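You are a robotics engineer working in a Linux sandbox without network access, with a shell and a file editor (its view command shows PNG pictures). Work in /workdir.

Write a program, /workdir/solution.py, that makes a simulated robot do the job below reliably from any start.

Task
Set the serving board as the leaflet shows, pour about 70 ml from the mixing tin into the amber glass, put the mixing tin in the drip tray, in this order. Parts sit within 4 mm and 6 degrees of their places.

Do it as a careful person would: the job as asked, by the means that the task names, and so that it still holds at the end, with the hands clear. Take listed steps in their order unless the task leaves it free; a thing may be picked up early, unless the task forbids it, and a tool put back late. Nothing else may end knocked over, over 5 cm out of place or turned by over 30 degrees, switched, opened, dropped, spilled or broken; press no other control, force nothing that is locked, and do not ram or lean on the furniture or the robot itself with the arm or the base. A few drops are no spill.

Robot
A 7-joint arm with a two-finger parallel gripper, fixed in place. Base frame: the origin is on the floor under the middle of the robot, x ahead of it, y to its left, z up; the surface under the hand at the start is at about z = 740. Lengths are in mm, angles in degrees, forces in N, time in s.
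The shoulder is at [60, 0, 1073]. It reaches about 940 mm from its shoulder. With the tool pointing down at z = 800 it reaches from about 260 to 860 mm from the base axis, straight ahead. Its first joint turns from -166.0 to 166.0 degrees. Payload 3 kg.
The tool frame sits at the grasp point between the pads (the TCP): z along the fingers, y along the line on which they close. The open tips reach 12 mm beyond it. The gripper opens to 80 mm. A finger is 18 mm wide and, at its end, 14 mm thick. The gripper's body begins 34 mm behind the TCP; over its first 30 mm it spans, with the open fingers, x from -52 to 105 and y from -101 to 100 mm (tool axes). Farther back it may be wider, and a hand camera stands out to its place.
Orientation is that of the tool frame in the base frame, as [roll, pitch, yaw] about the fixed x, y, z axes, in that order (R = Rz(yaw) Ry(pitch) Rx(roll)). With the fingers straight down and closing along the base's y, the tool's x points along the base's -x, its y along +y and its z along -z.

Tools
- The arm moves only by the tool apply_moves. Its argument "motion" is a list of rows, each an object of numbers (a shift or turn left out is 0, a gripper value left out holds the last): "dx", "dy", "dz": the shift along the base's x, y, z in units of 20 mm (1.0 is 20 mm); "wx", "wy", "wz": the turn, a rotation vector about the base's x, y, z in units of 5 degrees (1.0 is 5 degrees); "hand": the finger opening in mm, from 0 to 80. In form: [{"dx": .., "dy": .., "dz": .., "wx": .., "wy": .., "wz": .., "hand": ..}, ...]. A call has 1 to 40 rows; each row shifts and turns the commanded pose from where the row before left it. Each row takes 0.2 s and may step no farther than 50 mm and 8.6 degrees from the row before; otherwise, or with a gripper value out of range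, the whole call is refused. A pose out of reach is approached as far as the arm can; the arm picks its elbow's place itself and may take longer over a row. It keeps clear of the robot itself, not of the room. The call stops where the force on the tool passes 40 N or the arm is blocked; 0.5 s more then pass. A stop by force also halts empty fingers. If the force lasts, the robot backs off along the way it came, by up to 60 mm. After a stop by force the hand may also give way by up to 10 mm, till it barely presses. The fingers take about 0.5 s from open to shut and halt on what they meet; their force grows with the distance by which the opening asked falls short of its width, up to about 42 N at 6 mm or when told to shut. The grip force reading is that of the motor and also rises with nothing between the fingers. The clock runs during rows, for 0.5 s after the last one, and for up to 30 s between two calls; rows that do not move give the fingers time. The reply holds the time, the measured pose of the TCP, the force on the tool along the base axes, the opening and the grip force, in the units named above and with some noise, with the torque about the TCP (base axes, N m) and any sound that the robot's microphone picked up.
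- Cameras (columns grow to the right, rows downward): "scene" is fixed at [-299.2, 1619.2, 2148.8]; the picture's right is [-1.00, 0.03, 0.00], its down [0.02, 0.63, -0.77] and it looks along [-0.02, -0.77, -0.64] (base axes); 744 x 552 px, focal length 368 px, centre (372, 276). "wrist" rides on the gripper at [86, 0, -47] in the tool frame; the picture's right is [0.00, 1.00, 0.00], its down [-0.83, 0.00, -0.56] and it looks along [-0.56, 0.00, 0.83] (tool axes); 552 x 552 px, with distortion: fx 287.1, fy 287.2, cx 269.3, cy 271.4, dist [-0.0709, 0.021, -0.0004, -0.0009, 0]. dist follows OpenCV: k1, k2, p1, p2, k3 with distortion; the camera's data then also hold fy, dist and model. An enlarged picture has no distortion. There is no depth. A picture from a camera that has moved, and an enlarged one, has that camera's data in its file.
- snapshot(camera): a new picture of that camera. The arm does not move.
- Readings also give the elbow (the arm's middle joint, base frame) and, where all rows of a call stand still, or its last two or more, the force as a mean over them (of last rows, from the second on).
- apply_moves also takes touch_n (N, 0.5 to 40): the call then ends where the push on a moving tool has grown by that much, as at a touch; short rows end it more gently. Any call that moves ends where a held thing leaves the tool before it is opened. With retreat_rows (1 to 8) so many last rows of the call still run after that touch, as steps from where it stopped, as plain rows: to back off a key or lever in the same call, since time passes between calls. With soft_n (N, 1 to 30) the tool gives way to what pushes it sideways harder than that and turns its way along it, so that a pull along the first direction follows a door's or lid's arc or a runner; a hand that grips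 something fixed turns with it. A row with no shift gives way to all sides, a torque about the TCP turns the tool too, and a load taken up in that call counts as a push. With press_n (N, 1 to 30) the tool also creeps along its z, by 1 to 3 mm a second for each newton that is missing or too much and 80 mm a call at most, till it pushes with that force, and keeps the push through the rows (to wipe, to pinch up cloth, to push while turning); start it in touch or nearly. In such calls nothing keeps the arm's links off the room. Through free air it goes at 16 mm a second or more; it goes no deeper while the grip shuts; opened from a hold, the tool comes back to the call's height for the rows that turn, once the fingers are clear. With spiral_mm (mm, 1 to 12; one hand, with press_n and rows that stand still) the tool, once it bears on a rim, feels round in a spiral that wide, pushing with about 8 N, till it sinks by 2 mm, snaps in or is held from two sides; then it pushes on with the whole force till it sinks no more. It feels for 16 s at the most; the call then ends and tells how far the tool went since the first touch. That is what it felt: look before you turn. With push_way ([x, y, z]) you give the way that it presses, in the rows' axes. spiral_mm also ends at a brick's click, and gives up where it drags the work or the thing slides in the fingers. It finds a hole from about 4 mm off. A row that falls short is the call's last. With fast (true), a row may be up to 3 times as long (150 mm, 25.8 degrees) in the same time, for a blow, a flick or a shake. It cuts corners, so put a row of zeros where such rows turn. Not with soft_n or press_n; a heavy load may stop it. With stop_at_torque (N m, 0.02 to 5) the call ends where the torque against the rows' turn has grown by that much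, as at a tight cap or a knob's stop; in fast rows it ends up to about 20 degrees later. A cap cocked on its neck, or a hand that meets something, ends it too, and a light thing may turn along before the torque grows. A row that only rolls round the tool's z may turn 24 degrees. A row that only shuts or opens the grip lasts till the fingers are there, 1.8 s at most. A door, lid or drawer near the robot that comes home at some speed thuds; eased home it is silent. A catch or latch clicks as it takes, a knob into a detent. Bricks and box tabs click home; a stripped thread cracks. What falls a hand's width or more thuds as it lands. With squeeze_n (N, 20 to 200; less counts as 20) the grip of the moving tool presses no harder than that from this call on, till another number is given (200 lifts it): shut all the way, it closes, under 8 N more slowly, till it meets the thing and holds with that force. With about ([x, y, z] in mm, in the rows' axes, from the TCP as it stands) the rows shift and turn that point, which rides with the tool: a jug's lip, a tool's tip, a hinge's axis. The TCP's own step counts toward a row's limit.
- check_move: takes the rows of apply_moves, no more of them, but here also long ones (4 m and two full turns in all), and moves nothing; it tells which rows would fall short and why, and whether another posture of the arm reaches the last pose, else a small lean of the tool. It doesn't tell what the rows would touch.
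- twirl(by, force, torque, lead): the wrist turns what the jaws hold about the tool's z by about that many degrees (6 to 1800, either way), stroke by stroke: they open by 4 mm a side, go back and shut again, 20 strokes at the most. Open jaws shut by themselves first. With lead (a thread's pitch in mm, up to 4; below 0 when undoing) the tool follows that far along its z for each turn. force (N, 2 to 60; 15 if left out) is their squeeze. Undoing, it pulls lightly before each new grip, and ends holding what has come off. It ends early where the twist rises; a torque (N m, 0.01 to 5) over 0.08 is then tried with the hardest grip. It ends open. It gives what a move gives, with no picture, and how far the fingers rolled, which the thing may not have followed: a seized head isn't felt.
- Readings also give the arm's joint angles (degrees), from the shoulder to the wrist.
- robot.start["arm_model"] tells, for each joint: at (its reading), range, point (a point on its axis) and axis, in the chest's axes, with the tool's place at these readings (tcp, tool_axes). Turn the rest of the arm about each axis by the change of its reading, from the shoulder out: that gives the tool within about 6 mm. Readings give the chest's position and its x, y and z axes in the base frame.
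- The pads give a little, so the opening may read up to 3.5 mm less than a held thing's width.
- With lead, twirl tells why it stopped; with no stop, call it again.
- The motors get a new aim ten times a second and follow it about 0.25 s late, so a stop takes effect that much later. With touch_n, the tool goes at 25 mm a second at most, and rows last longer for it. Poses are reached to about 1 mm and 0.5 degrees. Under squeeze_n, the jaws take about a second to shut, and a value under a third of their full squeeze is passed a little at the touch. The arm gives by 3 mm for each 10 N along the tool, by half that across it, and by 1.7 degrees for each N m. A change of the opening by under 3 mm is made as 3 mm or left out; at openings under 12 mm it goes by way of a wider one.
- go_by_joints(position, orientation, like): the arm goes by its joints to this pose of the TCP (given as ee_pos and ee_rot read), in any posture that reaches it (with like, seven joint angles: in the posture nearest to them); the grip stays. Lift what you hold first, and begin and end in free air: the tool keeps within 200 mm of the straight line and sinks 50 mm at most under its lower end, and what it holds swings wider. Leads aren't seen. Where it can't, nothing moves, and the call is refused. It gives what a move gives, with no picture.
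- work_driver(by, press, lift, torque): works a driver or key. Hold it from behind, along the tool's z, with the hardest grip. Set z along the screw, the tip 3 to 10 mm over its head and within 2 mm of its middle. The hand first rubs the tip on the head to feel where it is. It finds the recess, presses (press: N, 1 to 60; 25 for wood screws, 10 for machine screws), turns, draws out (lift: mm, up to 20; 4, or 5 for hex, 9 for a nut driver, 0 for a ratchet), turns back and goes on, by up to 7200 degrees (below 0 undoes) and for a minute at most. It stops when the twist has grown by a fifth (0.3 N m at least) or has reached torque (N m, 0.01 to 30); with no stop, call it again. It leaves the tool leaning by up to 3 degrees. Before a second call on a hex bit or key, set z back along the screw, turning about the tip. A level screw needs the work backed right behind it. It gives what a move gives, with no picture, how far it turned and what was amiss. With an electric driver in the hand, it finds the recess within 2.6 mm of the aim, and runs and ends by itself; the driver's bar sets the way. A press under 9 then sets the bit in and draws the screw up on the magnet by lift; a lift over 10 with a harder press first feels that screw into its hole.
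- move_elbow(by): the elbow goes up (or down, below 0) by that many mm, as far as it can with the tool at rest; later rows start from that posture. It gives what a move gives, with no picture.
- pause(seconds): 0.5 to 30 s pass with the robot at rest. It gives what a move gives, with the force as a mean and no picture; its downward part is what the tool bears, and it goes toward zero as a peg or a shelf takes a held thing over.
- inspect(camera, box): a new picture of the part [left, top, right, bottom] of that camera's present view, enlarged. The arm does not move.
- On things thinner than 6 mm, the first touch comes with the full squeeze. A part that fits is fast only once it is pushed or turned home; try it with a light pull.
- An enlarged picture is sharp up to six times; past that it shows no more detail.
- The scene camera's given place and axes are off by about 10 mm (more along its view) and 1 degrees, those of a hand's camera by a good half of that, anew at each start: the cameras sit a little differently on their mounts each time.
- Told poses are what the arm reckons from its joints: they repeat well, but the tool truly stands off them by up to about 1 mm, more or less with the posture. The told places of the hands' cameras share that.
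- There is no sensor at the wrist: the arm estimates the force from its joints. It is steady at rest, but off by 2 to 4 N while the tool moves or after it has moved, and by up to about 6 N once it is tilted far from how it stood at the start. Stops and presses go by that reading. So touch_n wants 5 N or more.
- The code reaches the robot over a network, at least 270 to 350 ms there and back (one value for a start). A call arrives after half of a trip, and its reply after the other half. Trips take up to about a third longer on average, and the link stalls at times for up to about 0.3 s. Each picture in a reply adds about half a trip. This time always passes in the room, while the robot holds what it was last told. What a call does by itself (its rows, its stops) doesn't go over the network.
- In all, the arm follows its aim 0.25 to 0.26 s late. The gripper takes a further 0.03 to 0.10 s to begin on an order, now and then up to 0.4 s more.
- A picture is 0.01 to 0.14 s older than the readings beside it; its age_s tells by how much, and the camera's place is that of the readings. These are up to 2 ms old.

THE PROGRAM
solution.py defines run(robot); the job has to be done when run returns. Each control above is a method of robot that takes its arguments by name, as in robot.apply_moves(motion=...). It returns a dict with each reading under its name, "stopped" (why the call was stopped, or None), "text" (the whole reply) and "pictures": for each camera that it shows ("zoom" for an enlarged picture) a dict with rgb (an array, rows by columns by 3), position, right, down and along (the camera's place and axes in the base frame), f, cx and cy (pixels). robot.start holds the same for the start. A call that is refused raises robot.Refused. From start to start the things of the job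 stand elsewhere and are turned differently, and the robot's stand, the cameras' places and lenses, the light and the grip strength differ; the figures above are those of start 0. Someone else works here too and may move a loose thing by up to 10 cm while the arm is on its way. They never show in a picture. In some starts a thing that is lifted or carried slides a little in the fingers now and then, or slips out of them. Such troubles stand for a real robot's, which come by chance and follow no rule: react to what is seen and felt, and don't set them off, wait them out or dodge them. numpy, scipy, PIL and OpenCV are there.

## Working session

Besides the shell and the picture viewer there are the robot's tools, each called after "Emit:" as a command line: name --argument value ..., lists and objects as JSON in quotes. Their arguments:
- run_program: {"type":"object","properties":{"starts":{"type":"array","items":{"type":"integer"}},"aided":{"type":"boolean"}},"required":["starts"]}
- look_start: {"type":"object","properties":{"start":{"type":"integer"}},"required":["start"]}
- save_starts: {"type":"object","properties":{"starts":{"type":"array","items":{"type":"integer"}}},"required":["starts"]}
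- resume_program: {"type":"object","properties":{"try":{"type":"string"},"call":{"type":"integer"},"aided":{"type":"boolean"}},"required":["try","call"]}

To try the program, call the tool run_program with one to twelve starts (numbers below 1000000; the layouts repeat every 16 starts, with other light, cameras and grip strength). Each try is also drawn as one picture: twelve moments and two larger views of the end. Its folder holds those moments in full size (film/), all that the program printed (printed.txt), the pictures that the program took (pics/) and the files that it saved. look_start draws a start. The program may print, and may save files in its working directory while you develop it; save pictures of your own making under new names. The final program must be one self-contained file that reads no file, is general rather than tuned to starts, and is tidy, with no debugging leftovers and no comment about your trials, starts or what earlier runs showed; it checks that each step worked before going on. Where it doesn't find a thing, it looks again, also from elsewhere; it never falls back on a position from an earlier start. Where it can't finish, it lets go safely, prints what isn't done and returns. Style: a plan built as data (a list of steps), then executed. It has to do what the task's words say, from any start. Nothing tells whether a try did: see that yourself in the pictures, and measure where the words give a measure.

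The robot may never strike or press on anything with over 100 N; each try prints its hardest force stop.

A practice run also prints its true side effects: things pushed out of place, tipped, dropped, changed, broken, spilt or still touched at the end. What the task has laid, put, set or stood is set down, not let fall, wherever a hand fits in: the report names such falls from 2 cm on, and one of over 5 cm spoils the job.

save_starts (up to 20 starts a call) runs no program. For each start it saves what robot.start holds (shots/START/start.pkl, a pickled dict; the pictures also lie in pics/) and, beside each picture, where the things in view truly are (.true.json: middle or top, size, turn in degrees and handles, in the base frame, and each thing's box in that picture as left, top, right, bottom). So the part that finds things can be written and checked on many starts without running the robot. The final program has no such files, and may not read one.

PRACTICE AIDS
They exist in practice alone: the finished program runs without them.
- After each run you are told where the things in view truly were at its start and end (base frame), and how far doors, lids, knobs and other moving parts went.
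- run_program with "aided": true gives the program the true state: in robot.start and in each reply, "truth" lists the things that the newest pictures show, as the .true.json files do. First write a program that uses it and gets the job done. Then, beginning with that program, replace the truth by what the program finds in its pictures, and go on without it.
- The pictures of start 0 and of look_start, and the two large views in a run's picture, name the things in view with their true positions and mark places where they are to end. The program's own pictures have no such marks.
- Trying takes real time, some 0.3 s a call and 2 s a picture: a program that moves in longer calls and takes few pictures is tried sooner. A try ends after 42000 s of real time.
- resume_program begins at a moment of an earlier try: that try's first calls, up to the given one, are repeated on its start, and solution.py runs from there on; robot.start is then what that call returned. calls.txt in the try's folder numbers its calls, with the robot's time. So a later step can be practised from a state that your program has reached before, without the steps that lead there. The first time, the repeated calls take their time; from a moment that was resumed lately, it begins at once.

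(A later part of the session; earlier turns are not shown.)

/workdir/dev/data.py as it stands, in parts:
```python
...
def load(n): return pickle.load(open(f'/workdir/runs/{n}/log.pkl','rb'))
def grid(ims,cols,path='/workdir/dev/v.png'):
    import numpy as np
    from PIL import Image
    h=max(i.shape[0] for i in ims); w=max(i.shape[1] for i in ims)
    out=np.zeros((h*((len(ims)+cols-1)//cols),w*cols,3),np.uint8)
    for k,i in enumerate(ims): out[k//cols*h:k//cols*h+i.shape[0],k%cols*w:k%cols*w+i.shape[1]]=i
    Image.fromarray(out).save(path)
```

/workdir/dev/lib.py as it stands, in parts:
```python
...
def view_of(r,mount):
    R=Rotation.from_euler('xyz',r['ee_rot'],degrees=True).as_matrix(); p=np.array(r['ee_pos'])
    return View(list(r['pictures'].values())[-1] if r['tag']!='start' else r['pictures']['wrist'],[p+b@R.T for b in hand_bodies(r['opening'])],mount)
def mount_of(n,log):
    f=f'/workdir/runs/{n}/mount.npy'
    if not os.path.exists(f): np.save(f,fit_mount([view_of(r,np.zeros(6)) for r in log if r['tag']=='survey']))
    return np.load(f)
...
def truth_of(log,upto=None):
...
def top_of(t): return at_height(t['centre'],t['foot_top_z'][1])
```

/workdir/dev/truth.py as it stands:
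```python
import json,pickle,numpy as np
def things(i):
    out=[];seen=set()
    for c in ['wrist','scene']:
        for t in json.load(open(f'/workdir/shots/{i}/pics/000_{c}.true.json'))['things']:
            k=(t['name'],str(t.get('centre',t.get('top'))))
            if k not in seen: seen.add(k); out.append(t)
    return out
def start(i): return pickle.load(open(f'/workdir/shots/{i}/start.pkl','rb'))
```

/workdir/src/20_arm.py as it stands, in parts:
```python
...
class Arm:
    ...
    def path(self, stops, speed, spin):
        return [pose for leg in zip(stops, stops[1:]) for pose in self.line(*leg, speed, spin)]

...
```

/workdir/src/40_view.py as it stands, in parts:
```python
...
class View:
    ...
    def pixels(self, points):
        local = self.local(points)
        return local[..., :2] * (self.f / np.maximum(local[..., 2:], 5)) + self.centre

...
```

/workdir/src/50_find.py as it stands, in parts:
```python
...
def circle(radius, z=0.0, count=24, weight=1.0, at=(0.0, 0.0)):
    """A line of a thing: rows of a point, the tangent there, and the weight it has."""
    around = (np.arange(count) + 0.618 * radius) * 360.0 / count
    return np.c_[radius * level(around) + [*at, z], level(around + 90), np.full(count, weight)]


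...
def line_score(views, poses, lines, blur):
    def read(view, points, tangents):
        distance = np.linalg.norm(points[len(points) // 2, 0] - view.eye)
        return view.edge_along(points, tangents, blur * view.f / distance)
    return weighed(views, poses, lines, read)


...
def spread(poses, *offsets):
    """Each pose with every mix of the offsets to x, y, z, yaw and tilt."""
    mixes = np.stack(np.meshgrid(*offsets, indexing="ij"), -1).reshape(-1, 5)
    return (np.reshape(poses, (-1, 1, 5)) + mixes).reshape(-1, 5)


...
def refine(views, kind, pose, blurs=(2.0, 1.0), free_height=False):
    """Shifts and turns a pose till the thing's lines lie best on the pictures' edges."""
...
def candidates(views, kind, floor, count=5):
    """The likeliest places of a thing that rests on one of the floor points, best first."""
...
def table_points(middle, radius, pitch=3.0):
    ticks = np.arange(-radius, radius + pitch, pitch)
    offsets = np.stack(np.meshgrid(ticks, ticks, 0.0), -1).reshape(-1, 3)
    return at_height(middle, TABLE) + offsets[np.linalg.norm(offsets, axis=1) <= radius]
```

```bash
cd /workdir && for f in dev/lib.py dev/data.py dev/find_test.py dev/collect.py dev/mech.py dev/meas2.py; do echo "=== $f"; cat $f; done
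```

```text
=== dev/lib.py
import glob,sys,pickle,time
for f in sorted(glob.glob('/workdir/src/*.py')): exec(compile(open(f).read(),f,'exec'))
import truth
from PIL import Image
np.set_printoptions(precision=1,suppress=True,linewidth=220)
from data import *
import os
def view_of(r,mount):
    R=Rotation.from_euler('xyz',r['ee_rot'],degrees=True).as_matrix(); p=np.array(r['ee_pos'])
    return View(list(r['pictures'].values())[-1] if r['tag']!='start' else r['pictures']['wrist'],[p+b@R.T for b in hand_bodies(r['opening'])],mount)
def mount_of(n,log):
    f=f'/workdir/runs/{n}/mount.npy'
    if not os.path.exists(f): np.save(f,fit_mount([view_of(r,np.zeros(6)) for r in log if r['tag']=='survey']))
    return np.load(f)
NAMES={'serving board':'board','garnish lime':'lime','cone strainer':'strainer','ice block':'ice'}
def truth_of(log,upto=None):
    T={};ice=[]
    for r in log[:upto]:
        I=[t for t in r['truth'] if t['name']=='ice block']
        if len(I)>=len(ice): ice=I
        for t in r['truth']:
            if 'centre' in t: T[NAMES.get(t['name'],t['name'])]=t
            elif 'top' in t and 'drip tray' not in T: T['drip tray']=dict(centre=[*t['top'][:2],746.],size=[110,110,12],yaw=t['yaw'],tilt=0,foot_top_z=[740,752])
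    return T,ice
def top_of(t): return at_height(t['centre'],t['foot_top_z'][1])
=== dev/data.py
import pickle
SETS=['009_start0','012_start17','009_start2','009_start3','012_start19','012_start20','012_start21','010_start22','012_start38','009_start7','010_start24','010_start25','012_start26','012_start27','010_start28','010_start29','010_start30','012_start31']
def load(n): return pickle.load(open(f'/workdir/runs/{n}/log.pkl','rb'))
def grid(ims,cols,path='/workdir/dev/v.png'):
    import numpy as np
    from PIL import Image
    h=max(i.shape[0] for i in ims); w=max(i.shape[1] for i in ims)
    out=np.zeros((h*((len(ims)+cols-1)//cols),w*cols,3),np.uint8)
    for k,i in enumerate(ims): out[k//cols*h:k//cols*h+i.shape[0],k%cols*w:k%cols*w+i.shape[1]]=i
    Image.fromarray(out).save(path)
=== dev/find_test.py
import sys; sys.path.insert(0,'/workdir/dev')
from lib import *
def one(n):
    log=load(n); m=mount_of(n,log); V=[view_of(r,m) for r in log if r['tag']=='survey']; T,ice=truth_of(log,11); out=f'{n[4:]:8}'
    t0=time.time(); sw=[]
    for r in log[:4]:
        v=view_of(r,np.zeros(6)); fl=table_points([60,0],950,4.); fl=fl[v.sample(v.clear,v.pixels(fl))>0]; fl=fl[np.hypot(fl[:,0]-60,fl[:,1])>300]
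        b=find_board([v],fl); sw.append(f"{b.score:.2f}{'' if apart(b.top,T['board']['centre'])<25 else 'x'}")
    out+=' sweep '+' '.join(sw)+f' {time.time()-t0:.0f}s'; t0=time.time()
    b=find_board(V,table_points(T['board']['centre'],150)); out+=f" | board {b.score:.2f} {apart(b.top,T['board']['centre']):.1f} {wrap(b.yaw-T['board']['yaw']):.1f}\n     "
    fl=table_points(b.top,430)
    for k in ('drip tray','ice tray','amber glass','mixing tin','soda glass','lime','strainer'):
        c=candidates(V,KINDS[k],fl); P=np.array(T[k]['centre'])
        good=[x for x in c if apart(x.points([0,0,-KINDS[k].height/2]),P)<7]; bad=[x for x in c if apart(x.points([0,0,-KINDS[k].height/2]),P)>=7]
        who=min(T,key=lambda q:apart(T[q]['centre'],bad[0].top)) if bad else ''
        out+=f"| {k[:4]} "+(f"{good[0].score:.2f} e{apart(good[0].points([0,0,-KINDS[k].height/2]),P):.1f}" if good else 'MISS')+(f" /{bad[0].score:.2f}{who[:2]+who[-1] if apart(T[who]['centre'],bad[0].top)<40 else ''} " if bad else ' ')
    return out+f'{time.time()-t0:.0f}s'
if __name__=='__main__':
    from multiprocessing import Pool
    cv2.setNumThreads(1)
    with Pool(2) as p:
        for o in p.imap(one,[s for s in SETS if len(sys.argv)<2 or any(s.endswith('start'+a) for a in sys.argv[1:])]): print(o,flush=True)
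=== dev/collect.py
import pickle,time
NAMES={'serving board':'board','garnish lime':'lime','cone strainer':'strainer'}
def run(robot):
    arm=Arm(robot); K=arm.linkage; log=[{**robot.start,'tag':'start'}]; T={}; ice=[]
    def upd(r):
        I=[t for t in r['truth'] if t['name']=='ice block']
        for t in r['truth']:
            if 'centre' in t and t['name']!='ice block': T[NAMES.get(t['name'],t['name'])]=t
        if len(I)>=len(ice): ice[:]=I
    upd(robot.start)
    def snap(tag,P=None,size=130):
        if P is None: r=robot.snapshot(camera='wrist')
        else:
            p,R=arm.measured(); C=R@np.array([[0,1,0],[-.8268,0,-.5625],[-.5625,0,.8268]]).T; d=(P-p-R@CAMERA_AT)@C
            w=min(270,287*size/2/d[2]); u=np.clip(269+287*d[:2]/d[2],w,552-w)
            r=robot.inspect(camera='wrist',box=[int(u[0]-w),int(u[1]-w),int(u[0]+w),int(u[1]+w)])
        log.append({**arm.reading,**r,'tag':tag}); upd(r)
    def top(n): t=T[n]; return np.array(t['centre'])+[0,0,t['size'][2]/2]
    def room(*skip):
        H=HeightMap(T['board']['centre'])
        for n,t in T.items():
            if n in skip or 'centre' not in t: continue
            th=Thing(t['centre'],t['yaw']); a,b=t['size'][0]/2,t['size'][1]/2
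            o=th.top+a*level(np.arange(0,360,20.)) if a==b or n=='strainer' else th.point([[a,b],[-a,b],[-a,-b],[a,-b]])
            if n=='leaflet': o=th.point([[a,b],[-a,b],[-a,-30],[a,-30]])
            H.build(H.covered(o),t['foot_top_z'][1])
        return H
    def eye(e,h,l): return Pose(e-tool_axes(h,l)@CAMERA_AT,h,l)
    try:
        b0=K.bearing(arm.point)
        for b in ((70,25,-20) if b0>25 else (-20,25,70)):
            arm.travel(Pose(at_height(K.shoulder+420*level(b),1230),b+180,5.),1100); snap('sweep')
        B=np.array(T['board']['centre']); az=K.bearing(B); C=at_height(K.shoulder+min(620,apart(B,K.shoulder))*level(az),1200)
        for out,left,da,lean in [(40,230,90,10),(-150,240,125,15),(-180,0,180,5),(-20,0,180,20),(-150,-240,235,15),(40,-230,270,10),(110,0,350,30)]:
            p=eye(C+out*level(az)+left*level(az+90),az+da,lean)
            try: arm.travel(p,1050)
            except Trouble as e: print('survey',out,left,e)
            snap('survey')
        items=[(n,top(n),None,20) for n in ('soda glass','amber glass','mixing tin','lime','strainer')]+[('ice',np.array(t['centre'])+UP*14.5,t['yaw'],13) for t in (ice[0],ice[3],ice[5])]
        for n,P,yaw,depth in items:
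            hs=np.arange(0,360,15.) if yaw is None else yaw+np.arange(0,360,90.); leans=np.arange(-30,41,10.)[:,None]; op=80 if yaw is None else 46
            r=rate_poses(K,room(n),P-UP*min(depth,8),hs,leans,op,1040)-.08*abs(leans)-.002*abs(wrap(hs-K.bearing(P)-180))
            i,j=np.unravel_index(r.argmax(),r.shape); a=Pose(P,hs[j],leans[i,0]); print(n,r.max().round(),a.lean,round(wrap(a.heading-K.bearing(P))))
            if abs(arm.opening-op)>3: arm.grip(op)
            try:
                arm.travel(a.shifted(UP*115),1000); snap(n+' wide'); snap(n+' far',P-UP*10,140)
                if r.max()>0: arm.move(a.shifted(UP*32)); snap(n+' near',P-UP*10,110)
            except Trouble as e: print(n,e)
    finally: pickle.dump(log,open('log.pkl','wb'))
=== dev/mech.py
# mechanics test with the truth
import pickle,time
NAMES={'serving board':'board','garnish lime':'lime','cone strainer':'strainer'}
def run(robot):
    arm=Arm(robot); K=arm.linkage; log=[]; T={}; ice=[]
    def upd(r):
        I=[t for t in r['truth'] if t['name']=='ice block']
        for t in r['truth']:
            if 'centre' in t and t['name']!='ice block': T[NAMES.get(t['name'],t['name'])]=t
            elif 'top' in t: T['drips']=t
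        if I: ice[:]=I
    upd(robot.start)
    def snap(tag,P=None,size=130):
        if P is None: r=robot.snapshot(camera='wrist')
        else:
            p,R=arm.measured(); C=R@np.array([[0,1,0],[-.8268,0,-.5625],[-.5625,0,.8268]]).T; d=(P-p-R@CAMERA_AT)@C
            w=min(270,287*size/2/d[2]); u=np.clip(269+287*d[:2]/d[2],w,552-w)
            r=robot.inspect(camera='wrist',box=[int(u[0]-w),int(u[1]-w),int(u[0]+w),int(u[1]+w)])
        log.append({**arm.reading,**r,'tag':tag}); upd(r)
    def say(tag,name=None):
        r=arm.reading; upd(r); t=T.get(name)
        print(f"{r['t']:.0f} {tag}",r['ee_pos'],r['contact_force'],r['opening'],r['gripper_force'],r['stopped'],(t['centre'],t['yaw'],t['tilt']) if t else '',[l for l in r['text'].split('\n') if l.split(':')[0] not in ('t','ee_pos','ee_rot','contact_force','ft_torque','opening','gripper_force','joint angles','elbow','chest position','chest axes',"joints allow a turn about the tool's z of",'mean force')])
    def top(n): t=T[n]; return np.array(t['centre'])+[0,0,t['size'][2]/2]
    def room(*skip):
        H=HeightMap(T['board']['centre'])
        for n,t in T.items():
            if n in skip or 'centre' not in t: continue
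            th=Thing(t['centre'],t['yaw']); a,b=t['size'][0]/2,t['size'][1]/2
            o=th.top+a*level(np.arange(0,360,20.)) if a==b or n=='strainer' else th.point([[a,b],[-a,b],[-a,-b],[a,-b]])
            if n=='leaflet': o=th.point([[a,b],[-a,b],[-a,-30],[a,-30]])
            H.build(H.covered(o),t['foot_top_z'][1])
        return H
    def board(): return Thing(top('board'),T['board']['yaw'])
    def plan(name,a,b,leans,h1=None,h2=None,opening=80,skip=(),lift=1050,dl=0):
        h1=np.arange(0,360,15.) if h1 is None else h1; h2=np.arange(0,360,15.) if h2 is None else h2; leans=np.array(leans,float)[:,None]
        t=time.time()
        r1=rate_poses(K,room(name),a,h1,leans,opening,lift); r2=rate_poses(K,room(name,*skip),b,h2,leans+dl,opening,lift)
        r1=r1-.002*abs(wrap(h1-K.bearing(a)-180)); r2=r2-.002*abs(wrap(h2-K.bearing(b)-180))
        i=np.argmax(np.minimum(r1.max(1),r2.max(1))-.08*abs(leans[:,0]))
        print('plan',name,leans[i],r1[i].max(),r2[i].max(),h1[r1[i].argmax()],h2[r2[i].argmax()],round(time.time()-t,1))
        return Pose(a,h1[r1[i].argmax()],leans[i,0]),Pose(b,h2[r2[i].argmax()],(leans+dl)[i,0])
    def pick(name,a,opening,hover,lift):
        arm.grip(opening,squeeze_n=200); arm.travel(a.shifted(UP*(hover+90)),1020); snap(name+' far',a.point); say('far',name)
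        arm.move(a.shifted(UP*hover)); snap(name+' near',a.point); say('near',name)
        arm.feel_down(a.point[2]); say('down',name); arm.grip(0); say('grip',name); snap(name+' grip')
        arm.move(a.raised_to(lift),speed=150); snap(name+' lifted'); say('lifted',name)
    try:
        B=np.array(T['board']['centre']) if 'board' in T else None
        az=K.bearing(B); r=min(600,apart(B,K.shoulder)); C=at_height(K.shoulder+r*level(az),1220)
        for da,dr,dt,lean in [(180,-60,0,15),(90,0,-150,10),(270,0,150,10),(0,60,0,34),(130,-40,100,-5),(230,-40,-100,34)]:
            p=C+dr*level(az)+dt*level(az+90)-tool_axes(az+da,lean)@CAMERA_AT
            print('survey',K.solve(p[None],np.array([az+da]),np.array([lean]))[0]); arm.move(Pose(p,az+da,lean)); snap('survey')
        for name,rec in (('soda glass','end recess'),('amber glass','middle recess')):
            b=board().point(RECESSES[rec][0])+UP*(140-14-12)
            a,b=plan(name,top(name)-UP*12,b,range(-30,41,10),skip=['board'])
            pick(name,a,80,34,1050)
            arm.travel(b.shifted(UP*80),1050); snap(name+' over'); arm.settle(b.shifted(UP*18)); snap(name+' hover',b.point-UP*120); say('hover',name); print(b.point)
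            arm.feel_down(b.point[2]-4,2); say('touch',name)
            if arm.point[2]>b.point[2]+5: arm.press_down(8,4); say('spiral',name)
            arm.grip(80); say('released',name); arm.move(arm.pose.shifted(UP*110)); snap(name+' placed',b.point); say('placed',name); say('board','board')
        todo=[t for t in [r for r in log if sum(t['name']=='ice block' for t in r['truth'])==6][-1]['truth'] if t['name']=='ice block']
        for k,t in enumerate(todo):
            g='amber glass' if k<3 else 'soda glass'
            a,b=plan('ice',np.array(t['centre'])+UP*(14.5+3),top(g)+UP*17,range(-30,41,10),t['yaw']+np.arange(0,360,90.),board().yaw+np.arange(0,360,90.),44,[g],1020)
            pick('ice',a,44,20,1020)
            arm.travel(b.shifted(UP*80),1020); snap('ice over',top(g)); arm.settle(b.shifted(UP*24)); arm.feel_down(b.point[2]); say('in'); arm.grip(44); say('released')
            arm.move(replace(b,lean=34.,point=top(g)+UP*150-tool_axes(b.heading,34.)@CAMERA_AT)); snap('ice placed',top(g),80)
            print(board().yaw,T[g]['centre'],[(t['centre'],t['yaw'],t['tilt']) for t in ice if apart(t['centre'],top(g))<60])
        a,b=plan('lime',top('lime')+UP*4,board().point(RECESSES['small recess'][0])+UP*16,range(-30,41,10),skip=['board'],opening=70,lift=1020)
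        pick('lime',a,70,20,1020)
        arm.travel(b.shifted(UP*80),1020); snap('lime over',b.point); arm.settle(b.shifted(UP*12)); arm.feel_down(b.point[2]-4,2); say('touch','lime'); print(b.point); arm.grip(70); arm.move(arm.pose.shifted(UP*100)); snap('lime placed',b.point); say('placed','lime')
        if T['strainer']['tilt']<10:
            a,b=plan('strainer',top('strainer')-UP*3,top('amber glass')+UP*12,range(-30,41,10),skip=['amber glass'],lift=1020)
            pick('strainer',a,80,25,1020)
            arm.travel(b.shifted(UP*100),1020); snap('strainer over',b.point); arm.settle(b.shifted(UP*20)); arm.feel_down(b.point[2]-8,2); say('touch','strainer'); print(b.point); arm.grip(80); arm.move(arm.pose.shifted(UP*100)); snap('strainer placed',b.point); say('placed','strainer')
        L=40.
        a,b=plan('mixing tin',top('mixing tin')-UP*10,np.array(T['drips']['top'])+UP*115,[L],skip=['drip tray'])
        arm.travel(replace(a,lean=34.,point=top('mixing tin')+UP*190-tool_axes(a.heading,34.)@CAMERA_AT),1020); snap('tin above',top('mixing tin'),80)
        pick('mixing tin',a,80,34,1070); snap('tin level',arm.point,80)
        G=top('amber glass')+UP*15
        def pp(h,th,extra=0):
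            lip=G-8*level(h)+UP*(8+21*np.tan(np.radians(92-max(th,40)))+extra)
            return Pose(lip-tool_axes(h,L-th)@(tool_axes(0,L).T@[28,0,10]),h,L-th)
        hs=np.arange(0,360,15.); load=(np.vstack([r*level(np.arange(0,360,30.))+UP*z for r,z in((24,-115),(26,-60))]))@tool_axes(0,L)
        rt=np.min([rate_poses(K,room('mixing tin','amber glass','strainer'),np.array([pp(h,th).point for h in hs]),hs,L-th,56,1050,load) for th in (45,65,88)],0)
        h=hs[rt.argmax()]; print('pour',rt.round(0),h)
        arm.move(replace(pp(h,45).raised_to(1070),lean=L),speed=120,spin=30); arm.move(pp(h,45).raised_to(1070),pp(h,45),speed=100,spin=20); snap('pour 45'); say('45','mixing tin')
        last=45
        for th in (60,66,70,73,76,79):
            arm.follow([pp(h,x) for x in np.arange(last+1,th+.1,1.)]); snap(f'pour {th}'); arm.wait(3); say(str(th),'mixing tin'); snap(f'pour {th} late',arm.point,110); last=th
        arm.follow([pp(h,x) for x in np.arange(last-2,44,-2.)]); snap('back 45',arm.point,110)
        arm.move(pp(h,45).raised_to(1070),replace(pp(h,45).raised_to(1070),lean=L),speed=100,spin=20); snap('tin level',arm.point,80)
        arm.travel(b.shifted(UP*20),1070,speed=150); arm.feel_down(b.point[2]-5,2); say('touch','mixing tin'); arm.grip(80); arm.move(arm.pose.raised_to(1020)); snap('tin placed',b.point); say('placed','mixing tin')
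        for da in (180,130,230):
            hd=K.bearing(G)+da; arm.travel(Pose(G+UP*90+260*level(hd)-tool_axes(hd,-25.)@CAMERA_AT,hd,-25.),1020); snap('glass side',G-UP*80,200)
        print(log[-1]['truth'])
    finally: pickle.dump(log,open('log.pkl','wb'))
=== dev/meas2.py
import sys; sys.path.insert(0,'dev')
from meas import *
l6=pickle.load(open('runs/006_start1/log.pkl','rb')); l7=pickle.load(open('runs/007_start1/log.pkl','rb'))
X=calib([View(r['pictures']['wrist']) for r in l6 if r['tag']=='survey'])
def W(r):
    v=View(list(r['pictures'].values())[0]); v.set(X); return v
def vol(h): r=22.9+4*h/123; return np.pi/3*h*(r*r+r*22.9+22.9**2)/1000
def lev(v,c,arc):
    c,r,e=fit([v],c,27.5,3,-1); print('rim',c,r,e)
    c=v.c+(c-v.c)*27.96/r
    ang=np.radians(np.arange(*arc,4.)); ds=np.arange(30,125,.1)
    P=c+(26.9-4*ds/123)[None,:,None]*np.stack([np.cos(ang),np.sin(ang),0*ang],-1)[:,None]-ds[None,:,None]*[0,0,1]
    uv=v.proj(P).astype(np.float32); p=cv2.remap(v.rgb,uv[...,0],uv[...,1],cv2.INTER_LINEAR).astype(float)
    y=np.log((p[...,0]+p[...,1])/2+8)-np.log(p[...,2]+8); d=ds[gaussian_filter1d(y,8,axis=1,order=1).argmax(1)]
    print(c,np.percentile(d,[10,50,90]),vol(123-np.median(d)))
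lev(W(l6[68]),[161,459,865],(0,360)); lev(W(l6[69]),[161,459,865],(120,240)); lev(W(l6[70]),[161,459,865],(120,240))
for i,h in((1,0),(16,45)): lev(W(l7[i]),np.array(l7[i]['ee_pos'])+[0,0,10],(h+130,h+230))
G=np.array([314,487,0.]); ims=[]
for i in (18,19,20):
    v=W(l7[i]); a=np.arctan2(*(v.c-G)[1::-1])+np.radians(np.arange(-70,70,.4)); z=np.arange(860,745,-.2)
    P=G+26.5*np.stack([np.cos(a),np.sin(a),0*a],-1)[None]+z[:,None,None]*[0,0,1]
    uv=v.proj(P).astype(np.float32); im=cv2.remap(v.rgb,uv[...,0],uv[...,1],cv2.INTER_CUBIC); im[::50,::4]=255; ims.append(im)
Image.fromarray(np.hstack(ims)).save('dev/v.png')
def held(th):
    z=np.linspace(0,123,600); r=22.9+4*z/123; t=np.radians(th)
    x0=np.clip((26.9-(123-z)/np.tan(t))/r,-1,1)
    return (r*r*(np.arccos(x0)-x0*np.sqrt(1-x0*x0))).mean()*123/1000
print([(th,round(held(th),1)) for th in (60,64,66,68,70,73,76,77,78,79,80,82,84)])
```

View /workdir/start0/pics/000_wrist.png

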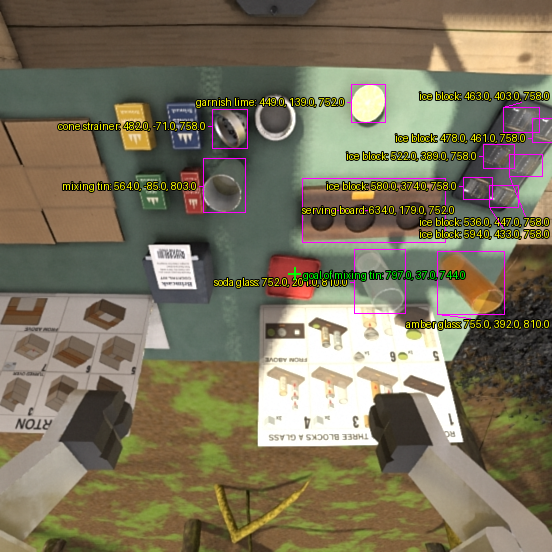

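```bash
cd /workdir && cat > dev/t1.py <<'E'
import sys; sys.path.insert(0,'/workdir/dev')
from lib import *
ims=[]
for n in ('009_start0','009_start7','010_start30','010_start24','012_start26','009_start2'):
    log=load(n)
    for r in log:
        if r['tag'] in('strainer far','strainer near'):
            ims.append(cv2.resize(list(r['pictures'].values())[-1]['rgb'],(400,400),interpolation=cv2.INTER_AREA))
            t=[t for t in r['truth'] if t['name']=='cone strainer']; print(n,r['tag'],t)
grid(ims,4)
E
python dev/t1.py
```

```text
009_start0 strainer far [{'name': 'cone strainer', 'centre': [482.0, -71.0, 758.0], 'size': [59.0, 58.0, 45.0], 'yaw': 7.0, 'tilt': 51, 'foot_top_z': [712.0, 804.0]}]
009_start0 strainer near [{'name': 'cone strainer', 'centre': [482.0, -71.0, 758.0], 'size': [59.0, 58.0, 45.0], 'yaw': 7.0, 'tilt': 51, 'foot_top_z': [712.0, 804.0]}]
009_start7 strainer far [{'name': 'cone strainer', 'centre': [604.0, 387.0, 762.0], 'size': [59.0, 58.0, 45.0], 'yaw': -120.0, 'tilt': 52, 'foot_top_z': [720.0, 804.0]}]
009_start7 strainer near [{'name': 'cone strainer', 'centre': [604.0, 387.0, 762.0], 'size': [59.0, 58.0, 45.0], 'yaw': -120.0, 'tilt': 52, 'foot_top_z': [720.0, 804.0]}]
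010_start30 strainer far [{'name': 'cone strainer', 'centre': [385.0, 294.0, 758.0], 'size': [59.0, 58.0, 45.0], 'yaw': -61.0, 'tilt': 52, 'foot_top_z': [716.0, 800.0]}]
010_start30 strainer near [{'name': 'cone strainer', 'centre': [385.0, 294.0, 758.0], 'size': [59.0, 58.0, 45.0], 'yaw': -61.0, 'tilt': 52, 'foot_top_z': [716.0, 800.0]}]
010_start24 strainer far [{'name': 'cone strainer', 'centre': [376.0, 611.0, 762.0], 'size': [59.0, 58.0, 45.0], 'yaw': 33.0, 'tilt': 0, 'foot_top_z': [740.0, 785.0]}]
010_start24 strainer near [{'name': 'cone strainer', 'centre': [361.0, 672.0, 758.0], 'size': [59.0, 58.0, 45.0], 'yaw': 18.0, 'tilt': 51, 'foot_top_z': [715.0, 802.0]}]
012_start26 strainer far [{'name': 'cone strainer', 'centre': [592.0, 338.0, 766.0], 'size': [59.0, 58.0, 45.0], 'yaw': -72.0, 'tilt': 0, 'foot_top_z': [744.0, 789.0]}]
012_start26 strainer near [{'name': 'cone strainer', 'centre': [592.0, 338.0, 766.0], 'size': [59.0, 58.0, 45.0], 'yaw': -72.0, 'tilt': 0, 'foot_top_z': [744.0, 789.0]}]
009_start2 strainer far [{'name': 'cone strainer', 'centre': [325.0, 411.0, 762.0], 'size': [59.0, 58.0, 45.0], 'yaw': -140.0, 'tilt': 0, 'foot_top_z': [740.0, 785.0]}]
009_start2 strainer near [{'name': 'cone strainer', 'centre': [325.0, 411.0, 762.0], 'size': [59.0, 58.0, 45.0], 'yaw': -140.0, 'tilt': 0, 'foot_top_z': [740.0, 785.0]}]
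```

View /workdir/dev/v.png

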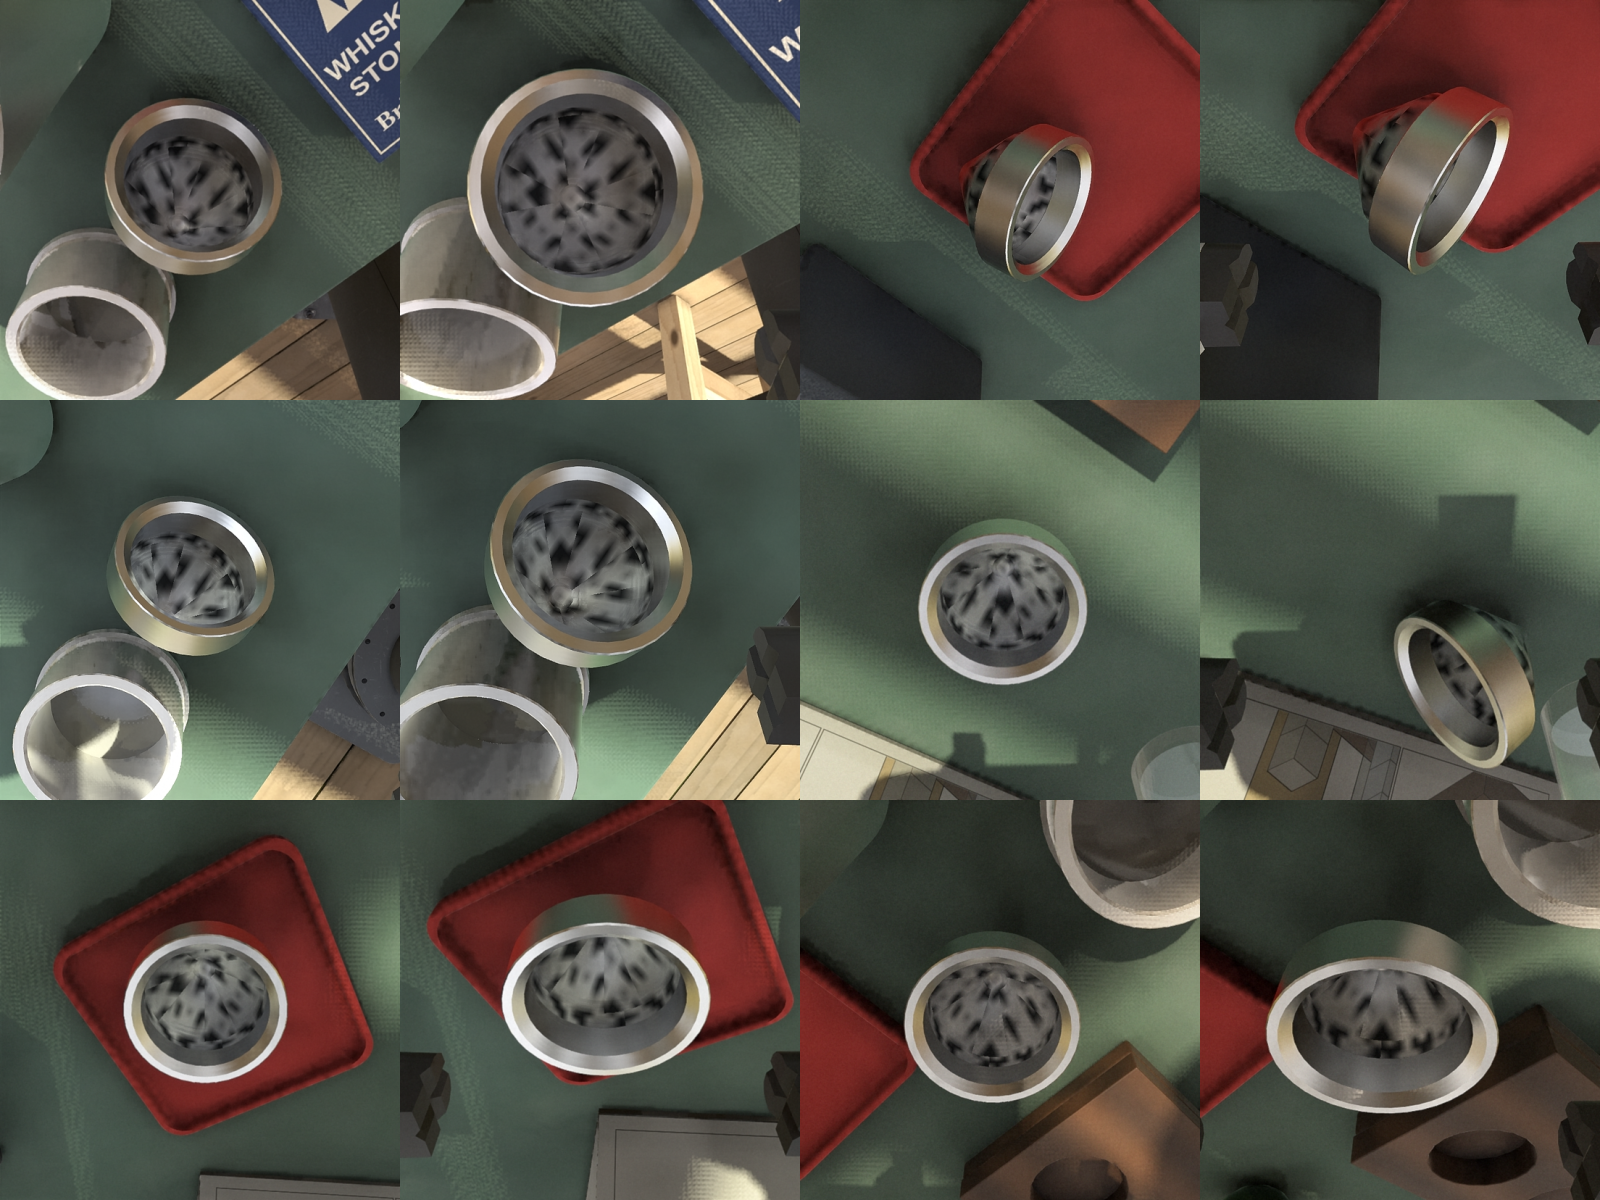

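```bash
cd /workdir && cat > dev/t1.py <<'E'
import sys; sys.path.insert(0,'/workdir/dev')
from lib import *
from scipy.optimize import minimize
for n in ('009_start0','009_start7','010_start30','012_start26','009_start2'):
    log=load(n); m=mount_of(n,log)
    V=[view_of(r,m) for r in log if r['tag'] in('strainer far','strainer near')]
    t=[t for t in [r for r in log if r['tag']=='strainer far'][0]['truth'] if t['name']=='cone strainer'][0]
    S=[view_of(r,m) for r in log if r['tag']=='survey']
    c=[c for c in candidates(S,KINDS['strainer'],table_points(t['centre'],40),8) if (c.tilt>20)==(t['tilt']>20)][0]
    th=refine(V,KINDS['strainer'],np.r_[c.top,c.yaw,c.tilt],(2,1,.5,.25),True)
    print(n,t['centre'],t['yaw'],t['tilt'],c,'\n  ',th)
    pose=np.r_[th.top,th.yaw,th.tilt][None]
    for z in (0,-1,-2,-3,-14,-15):
        print(z,' '.join(f"{100*line_score(V,pose,circle(r,z,60),.25)[0]:4.0f}" for r in np.arange(22,31,.5)))
# the rest
for n in ('009_start0','010_start30'):
    log=load(n); m=mount_of(n,log); T,_=truth_of(log)
    V=[view_of(r,m) for r in log if r['tag'] in('strainer far','strainer near','strainer wide')]
    print(T.keys()); t=T['strainer rest']; print(t)
    pose=np.r_[top_of(t),0,0][None]
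    for z in (1,0,-1,-2,-35,-36,-37,-38,-39,-40):
        print(z,' '.join(f"{100*line_score(V,pose,circle(r,z,60),.5)[0]:4.0f}" for r in np.arange(22,35,.5)))
E
python dev/t1.py
```

```text
009_start0 [482.0, -71.0, 758.0] 7.0 51 Thing(top=array([491.2, -88.2, 772. ]), yaw=np.float64(-56.629660028642206), tilt=np.float64(47.708367532222496), score=0.7884489297866821) 
   Thing(top=array([490.7, -83.8, 772.9]), yaw=np.float64(-47.4665482315132), tilt=np.float64(33.17377640574203), score=0.8908395171165466)
0   48   44   42   38   25   18   22   30   36   44   40   29   26   36   71   69   38    6
-1   46   46   46   45   31   16   15   25   33   43   47   35   21   27   61   77   55   14
-2   42   44   50   53   38   20    9   17   26   40   50   46   24   19   47   73   69   33
-3   38   40   51   61   48   25    9    9   17   35   47   56   35   14   36   61   70   53
-14   29   28   24   29   31   40   55   52   44   29   17    6    3    8   37   53   46   36
-15   27   27   25   28   30   40   49   51   46   35   24   13    4    6   29   48   47   34
009_start7 [604.0, 387.0, 762.0] -120.0 52 Thing(top=array([609.8, 403.5, 772. ]), yaw=np.float64(86.74067994271559), tilt=np.float64(48.97224502148166), score=0.9157283902168274) 
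   Thing(top=array([604.5, 406. , 775.4]), yaw=np.float64(80.9479081169444), tilt=np.float64(49.8148300143211), score=0.8232495784759521)
0   18   26   34   43   45   43   42   43   42   46   47   50   51   53   52   45   36   25
-1   15   23   35   44   52   50   49   48   53   58   61   52   37   27   23   22   21   18
-2   32   29   32   40   43   46   48   48   45   35   28   23   20   16   12   10   10   10
-3   40   34   30   34   35   35   33   32   31   26   19   15   11    9    6    7    5    6
-14    8    8    9    6    8    4   -1   -1    0    4    9   11   17   20   19   21   15   13
-15    9   12   11   10    9    9   10   12   21   30   35   35   26   18   12   11    5    4
010_start30 [385.0, 294.0, 758.0] -61.0 52 Thing(top=array([398.5, 282.2, 772. ]), yaw=np.float64(-37.05095252506197), tilt=np.float64(48.97224502148166), score=0.8332318067550659) 
   Thing(top=array([396. , 286.2, 771.1]), yaw=np.float64(-38.31483001432116), tilt=np.float64(43.284796319815385), score=0.9694696664810181)
0   31   33   48   66   63   43   21   14    8    4    7   13   34   49   58   45   26   43
-1   33   28   34   42   60   63   44   17    7    5    3    5   13   35   60   60   45   33
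-2   31   24   25   26   38   58   59   39   14    4    2    1    6   25   44   57   59   48
-3   32   25   19   22   28   33   46   47   36   13    3   -0    6   22   36   46   50   47
-14   27   30   29   35   33   21   22   22   26   19   25   30   25   24   23   15   12   12
-15   24   27   29   25   32   33   30   25   25   22   23   28   22   22   20   12   13   10
012_start26 [592.0, 338.0, 766.0] -72.0 0 Thing(top=array([592.8, 337.5, 785. ]), yaw=np.float64(0.0), tilt=np.float64(0.0), score=1.1632599830627441) 
   Thing(top=array([592.5, 337.2, 785.7]), yaw=np.float64(0.0), tilt=np.float64(0.0), score=1.1018743515014648)
0   19   41   77   90   33   11   15   23   23   18   27   38   53   57   54   46   43   42
-1   14   20   58   81   67   39   25   19   17   20   24   36   46   49   44   33   32   36
-2   20   29   37   51   52   52   47   35   26   23   27   31   35   38   36   32   29   24
-3   26   34   32   30   37   49   48   42   39   36   34   31   31   28   27   28   30   27
-14   29   27   23   26   35   39   38   28   24   17   15   14   23   35   40   26   16   13
-15   27   32   29   28   31   31   32   27   23   21   23   24   31   34   31   18   13   12
009_start2 [325.0, 411.0, 762.0] -140.0 0 Thing(top=array([323.2, 411.2, 785. ]), yaw=np.float64(0.0), tilt=np.float64(0.0), score=1.1439883708953857) 
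   Thing(top=array([324.6, 410.9, 781.1]), yaw=np.float64(0.0), tilt=np.float64(0.0), score=0.9322934150695801)
0   13   18   53   83   53   17   10   17   17   15   19   27   44   47   40   29   30   35
-1    8   15   36   59   59   45   30   23   16   15   23   27   32   38   36   28   22   17
-2   17   28   33   32   33   41   43   35   29   26   25   26   28   26   23   28   25   21
-3   25   27   23   20   27   38   38   39   31   26   30   31   32   22   19   18   24   23
-14   20   25   23   23   22   20   24   24   16   12   11    8   14   28   26   16    7    7
-15   20   26   25   22   22   16   20   19   14   12   14   23   27   23   16    9    6    5
dict_keys(['board', 'amber glass', 'soda glass', 'ice', 'strainer', 'lime', 'mixing tin', 'drip tray', 'ice tray', 'strainer rest', 'leaflet', 'shipping label', 'bitters box', 'whiskey stones box'])
{'name': 'strainer rest', 'centre': [472.0, -7.0, 760.0], 'size': [66.0, 66.0, 40.0], 'yaw': -67.0, 'tilt': 0, 'foot_top_z': [740.0, 780.0]}
1   23   26   27   31   33   30   29   31   32   38   48   58   61   60   60   57   55   54   51   48   45   41   38   30   23   16
0   18   23   30   32   40   42   39   40   42   51   57   60   58   53   50   52   57   66   71   70   61   49   35   21   13    5
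-1    9   16   25   33   43   52   56   61   69   74   70   55   33   21   25   45   74   90   95   86   67   44   24   11    4    2
-2    5    6    9   18   34   56   79   95   94   79   58   41   31   28   32   46   66   84   90   79   60   42   28   16   10    5
-35    1    1    2    5    7   10   10    5    3    5    4    3    7   11   12   18   23   24   22   23   20   18   18   22   24   21
-36   -3   -4   -4   -2    2    6    9    8    7    8    8    8    9   10   14   19   22   22   22   21   21   21   25   29   27   21
-37   -4   -5   -7   -6   -5   -3    2    7    9   10   12   12   14   15   17   20   18   19   18   18   21   25   32   33   29   22
-38   -6   -7   -7   -6   -8   -7   -5    0    6   11   14   15   15   20   21   20   19   19   15   17   22   28   34   32   28   26
-39  -10   -7   -8   -8   -7   -5   -5   -3    2    6   13   17   18   20   20   21   20   17   17   19   23   29   33   33   32   27
-40  -11  -12   -9   -9   -7   -4   -2   -1    1    4    9   15   16   18   19   20   20   17   19   21   24   28   34   36   33   25
dict_keys(['board', 'amber glass', 'soda glass', 'ice', 'strainer', 'lime', 'mixing tin', 'drip tray', 'strainer rest', 'ice tray', 'leaflet', 'shipping label', 'bitters box', 'label feeder', 'whiskey stones box'])
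{'name': 'strainer rest', 'centre': [340.0, 337.0, 760.0], 'size': [66.0, 66.0, 40.0], 'yaw': -45.0, 'tilt': 0, 'foot_top_z': [740.0, 780.0]}
1   10   16   24   30   33   37   39   42   49   55   58   61   62   53   46   42   42   46   51   53   53   45   31   17    8    1
0    9   13   20   25   30   36   42   51   62   71   73   67   47   32   27   35   48   61   72   73   59   41   20    6    2   -0
-1    8   10   13   20   27   35   46   60   77   88   81   59   29   15   17   31   53   80   89   81   59   30   11    1    0   -1
-2    9   10   10   16   23   34   53   77   87   88   72   47   24   13   16   33   60   84   92   78   50   30   14    4    3   -1
-35   11    8    9   13   21   23   16   14    9    7    6    6    6   10   15   26   35   40   39   37   35   36   37   37   37   32
-36    8    6    4    5   11   20   23   23   16   11    6    6    7   11   21   31   39   39   37   38   33   33   37   41   39   31
-37    7    4    2    2    4    7   17   27   26   18   10    8    9   14   26   35   40   38   37   37   30   33   42   45   39   27
-38    5    3    1    2    1    1    9   19   27   26   20   15   13   21   30   34   36   37   39   34   29   37   46   45   38   27
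-39    2    3    1    0    0    3    4   10   19   25   27   25   26   30   33   31   33   35   36   32   34   41   45   44   39   27
-40    0    0    1   -1    1    3    4    8   14   18   25   32   35   38   37   32   34   34   32   29   36   41   46   46   39   26
```

```bash
cd /workdir && cat > dev/t1.py <<'E'
import sys; sys.path.insert(0,'/workdir/dev')
from lib import *
ims=[]
for n in ('012_start26','009_start2','009_start3','012_start20'):
    log=load(n); m=mount_of(n,log)
    V=[view_of(r,m) for r in log if r['tag'] in('strainer far','strainer near')]
    t=[t for t in [r for r in log if r['tag']=='strainer far'][0]['truth'] if t['name']=='cone strainer'][0]
    rs=np.arange(20,32,.15); zs=np.arange(4,-20,-.3)
    def rz(p): return np.array([[line_score(V,np.r_[p,0,0][None],circle(r,z,40),.15)[0] for r in rs] for z in zs])
    P=spread(np.r_[top_of(t),0,0],np.arange(-2,2.1,.25),np.arange(-2,2.1,.25),np.arange(-1.5,1.6,.25),0,0)
    s=line_score(V,P,np.vstack([circle(29,0,60),circle(26,0,60)]),.3); p=P[s.argmax(),:3]; print(n,t,p,s.max())
    im=cv2.resize((np.clip(rz(p),0,1)*255).astype(np.uint8),None,fx=5,fy=10,interpolation=cv2.INTER_NEAREST); im=cv2.applyColorMap(im,cv2.COLORMAP_TURBO)[...,::-1].copy()
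    for r in range(20,32): im[::8,int((r-20)/.15*5+2)]=255
    for z in range(4,-20,-2): im[int((4-z)/.3*10+5),::8]=255
    ims.append(im)
grid(ims,4)
E
python dev/t1.py
```

```text
012_start26 {'name': 'cone strainer', 'centre': [592.0, 338.0, 766.0], 'size': [59.0, 58.0, 45.0], 'yaw': -72.0, 'tilt': 0, 'foot_top_z': [744.0, 789.0]} [592.  336.8 789.2] 1.012996
009_start2 {'name': 'cone strainer', 'centre': [325.0, 411.0, 762.0], 'size': [59.0, 58.0, 45.0], 'yaw': -140.0, 'tilt': 0, 'foot_top_z': [740.0, 785.0]} [324.5 410.  785. ] 0.81768364
009_start3 {'name': 'cone strainer', 'centre': [211.0, 588.0, 762.0], 'size': [59.0, 58.0, 45.0], 'yaw': 72.0, 'tilt': 0, 'foot_top_z': [740.0, 785.0]} [209.  587.8 786.2] 0.9954304
012_start20 {'name': 'cone strainer', 'centre': [521.0, 468.0, 762.0], 'size': [59.0, 58.0, 45.0], 'yaw': 103.0, 'tilt': 0, 'foot_top_z': [740.0, 785.0]} [521.2 466.5 784.5] 0.93670684
```

View /workdir/dev/v.png

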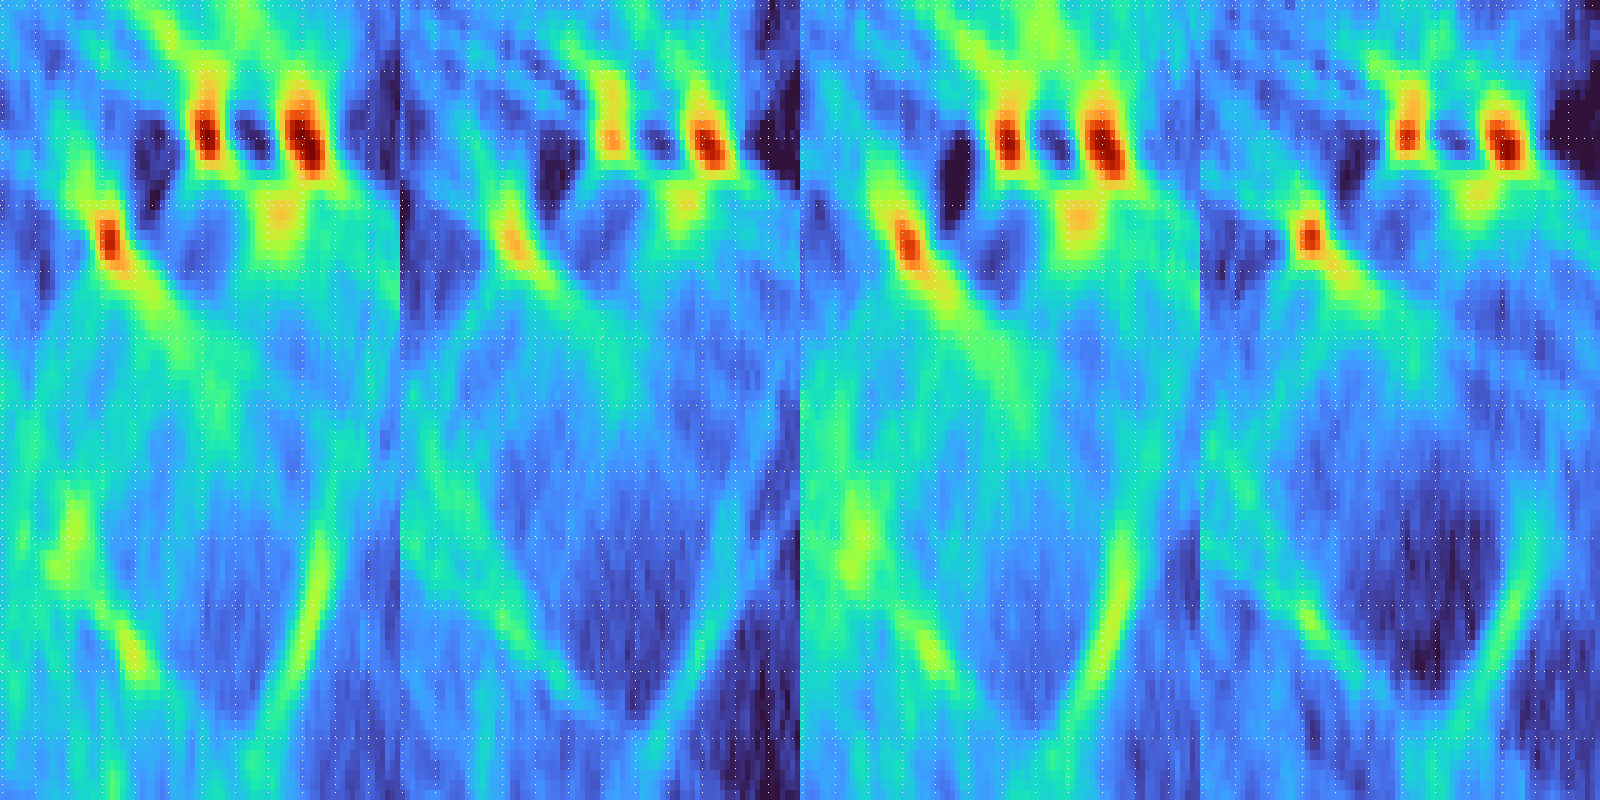

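```bash
cd /workdir
cat > dev/t1.py <<'E'
import sys; sys.path.insert(0,'/workdir/dev')
from lib import *
ims=[]
for n in ('009_start0','012_start26','010_start29'):
    log=load(n); m=mount_of(n,log); T,ice=truth_of(log,11)
    for r in [r for r in log if r['tag']=='survey'][2:3]:
        v=view_of(r,m); u=v.pixels(np.array(T['ice tray']['centre'])); 
        ims.append(cv2.resize(cv2.getRectSubPix(v.rgb,(160,160),tuple(map(float,u))),(400,400),interpolation=cv2.INTER_CUBIC))
    for r in [r for r in log if r['tag'].startswith('ice')][:3]:
        ims.append(cv2.resize(list(r['pictures'].values())[-1]['rgb'],(400,400),interpolation=cv2.INTER_AREA))
grid(ims,4)
E
python dev/t1.py
```

```text
(no output)
```

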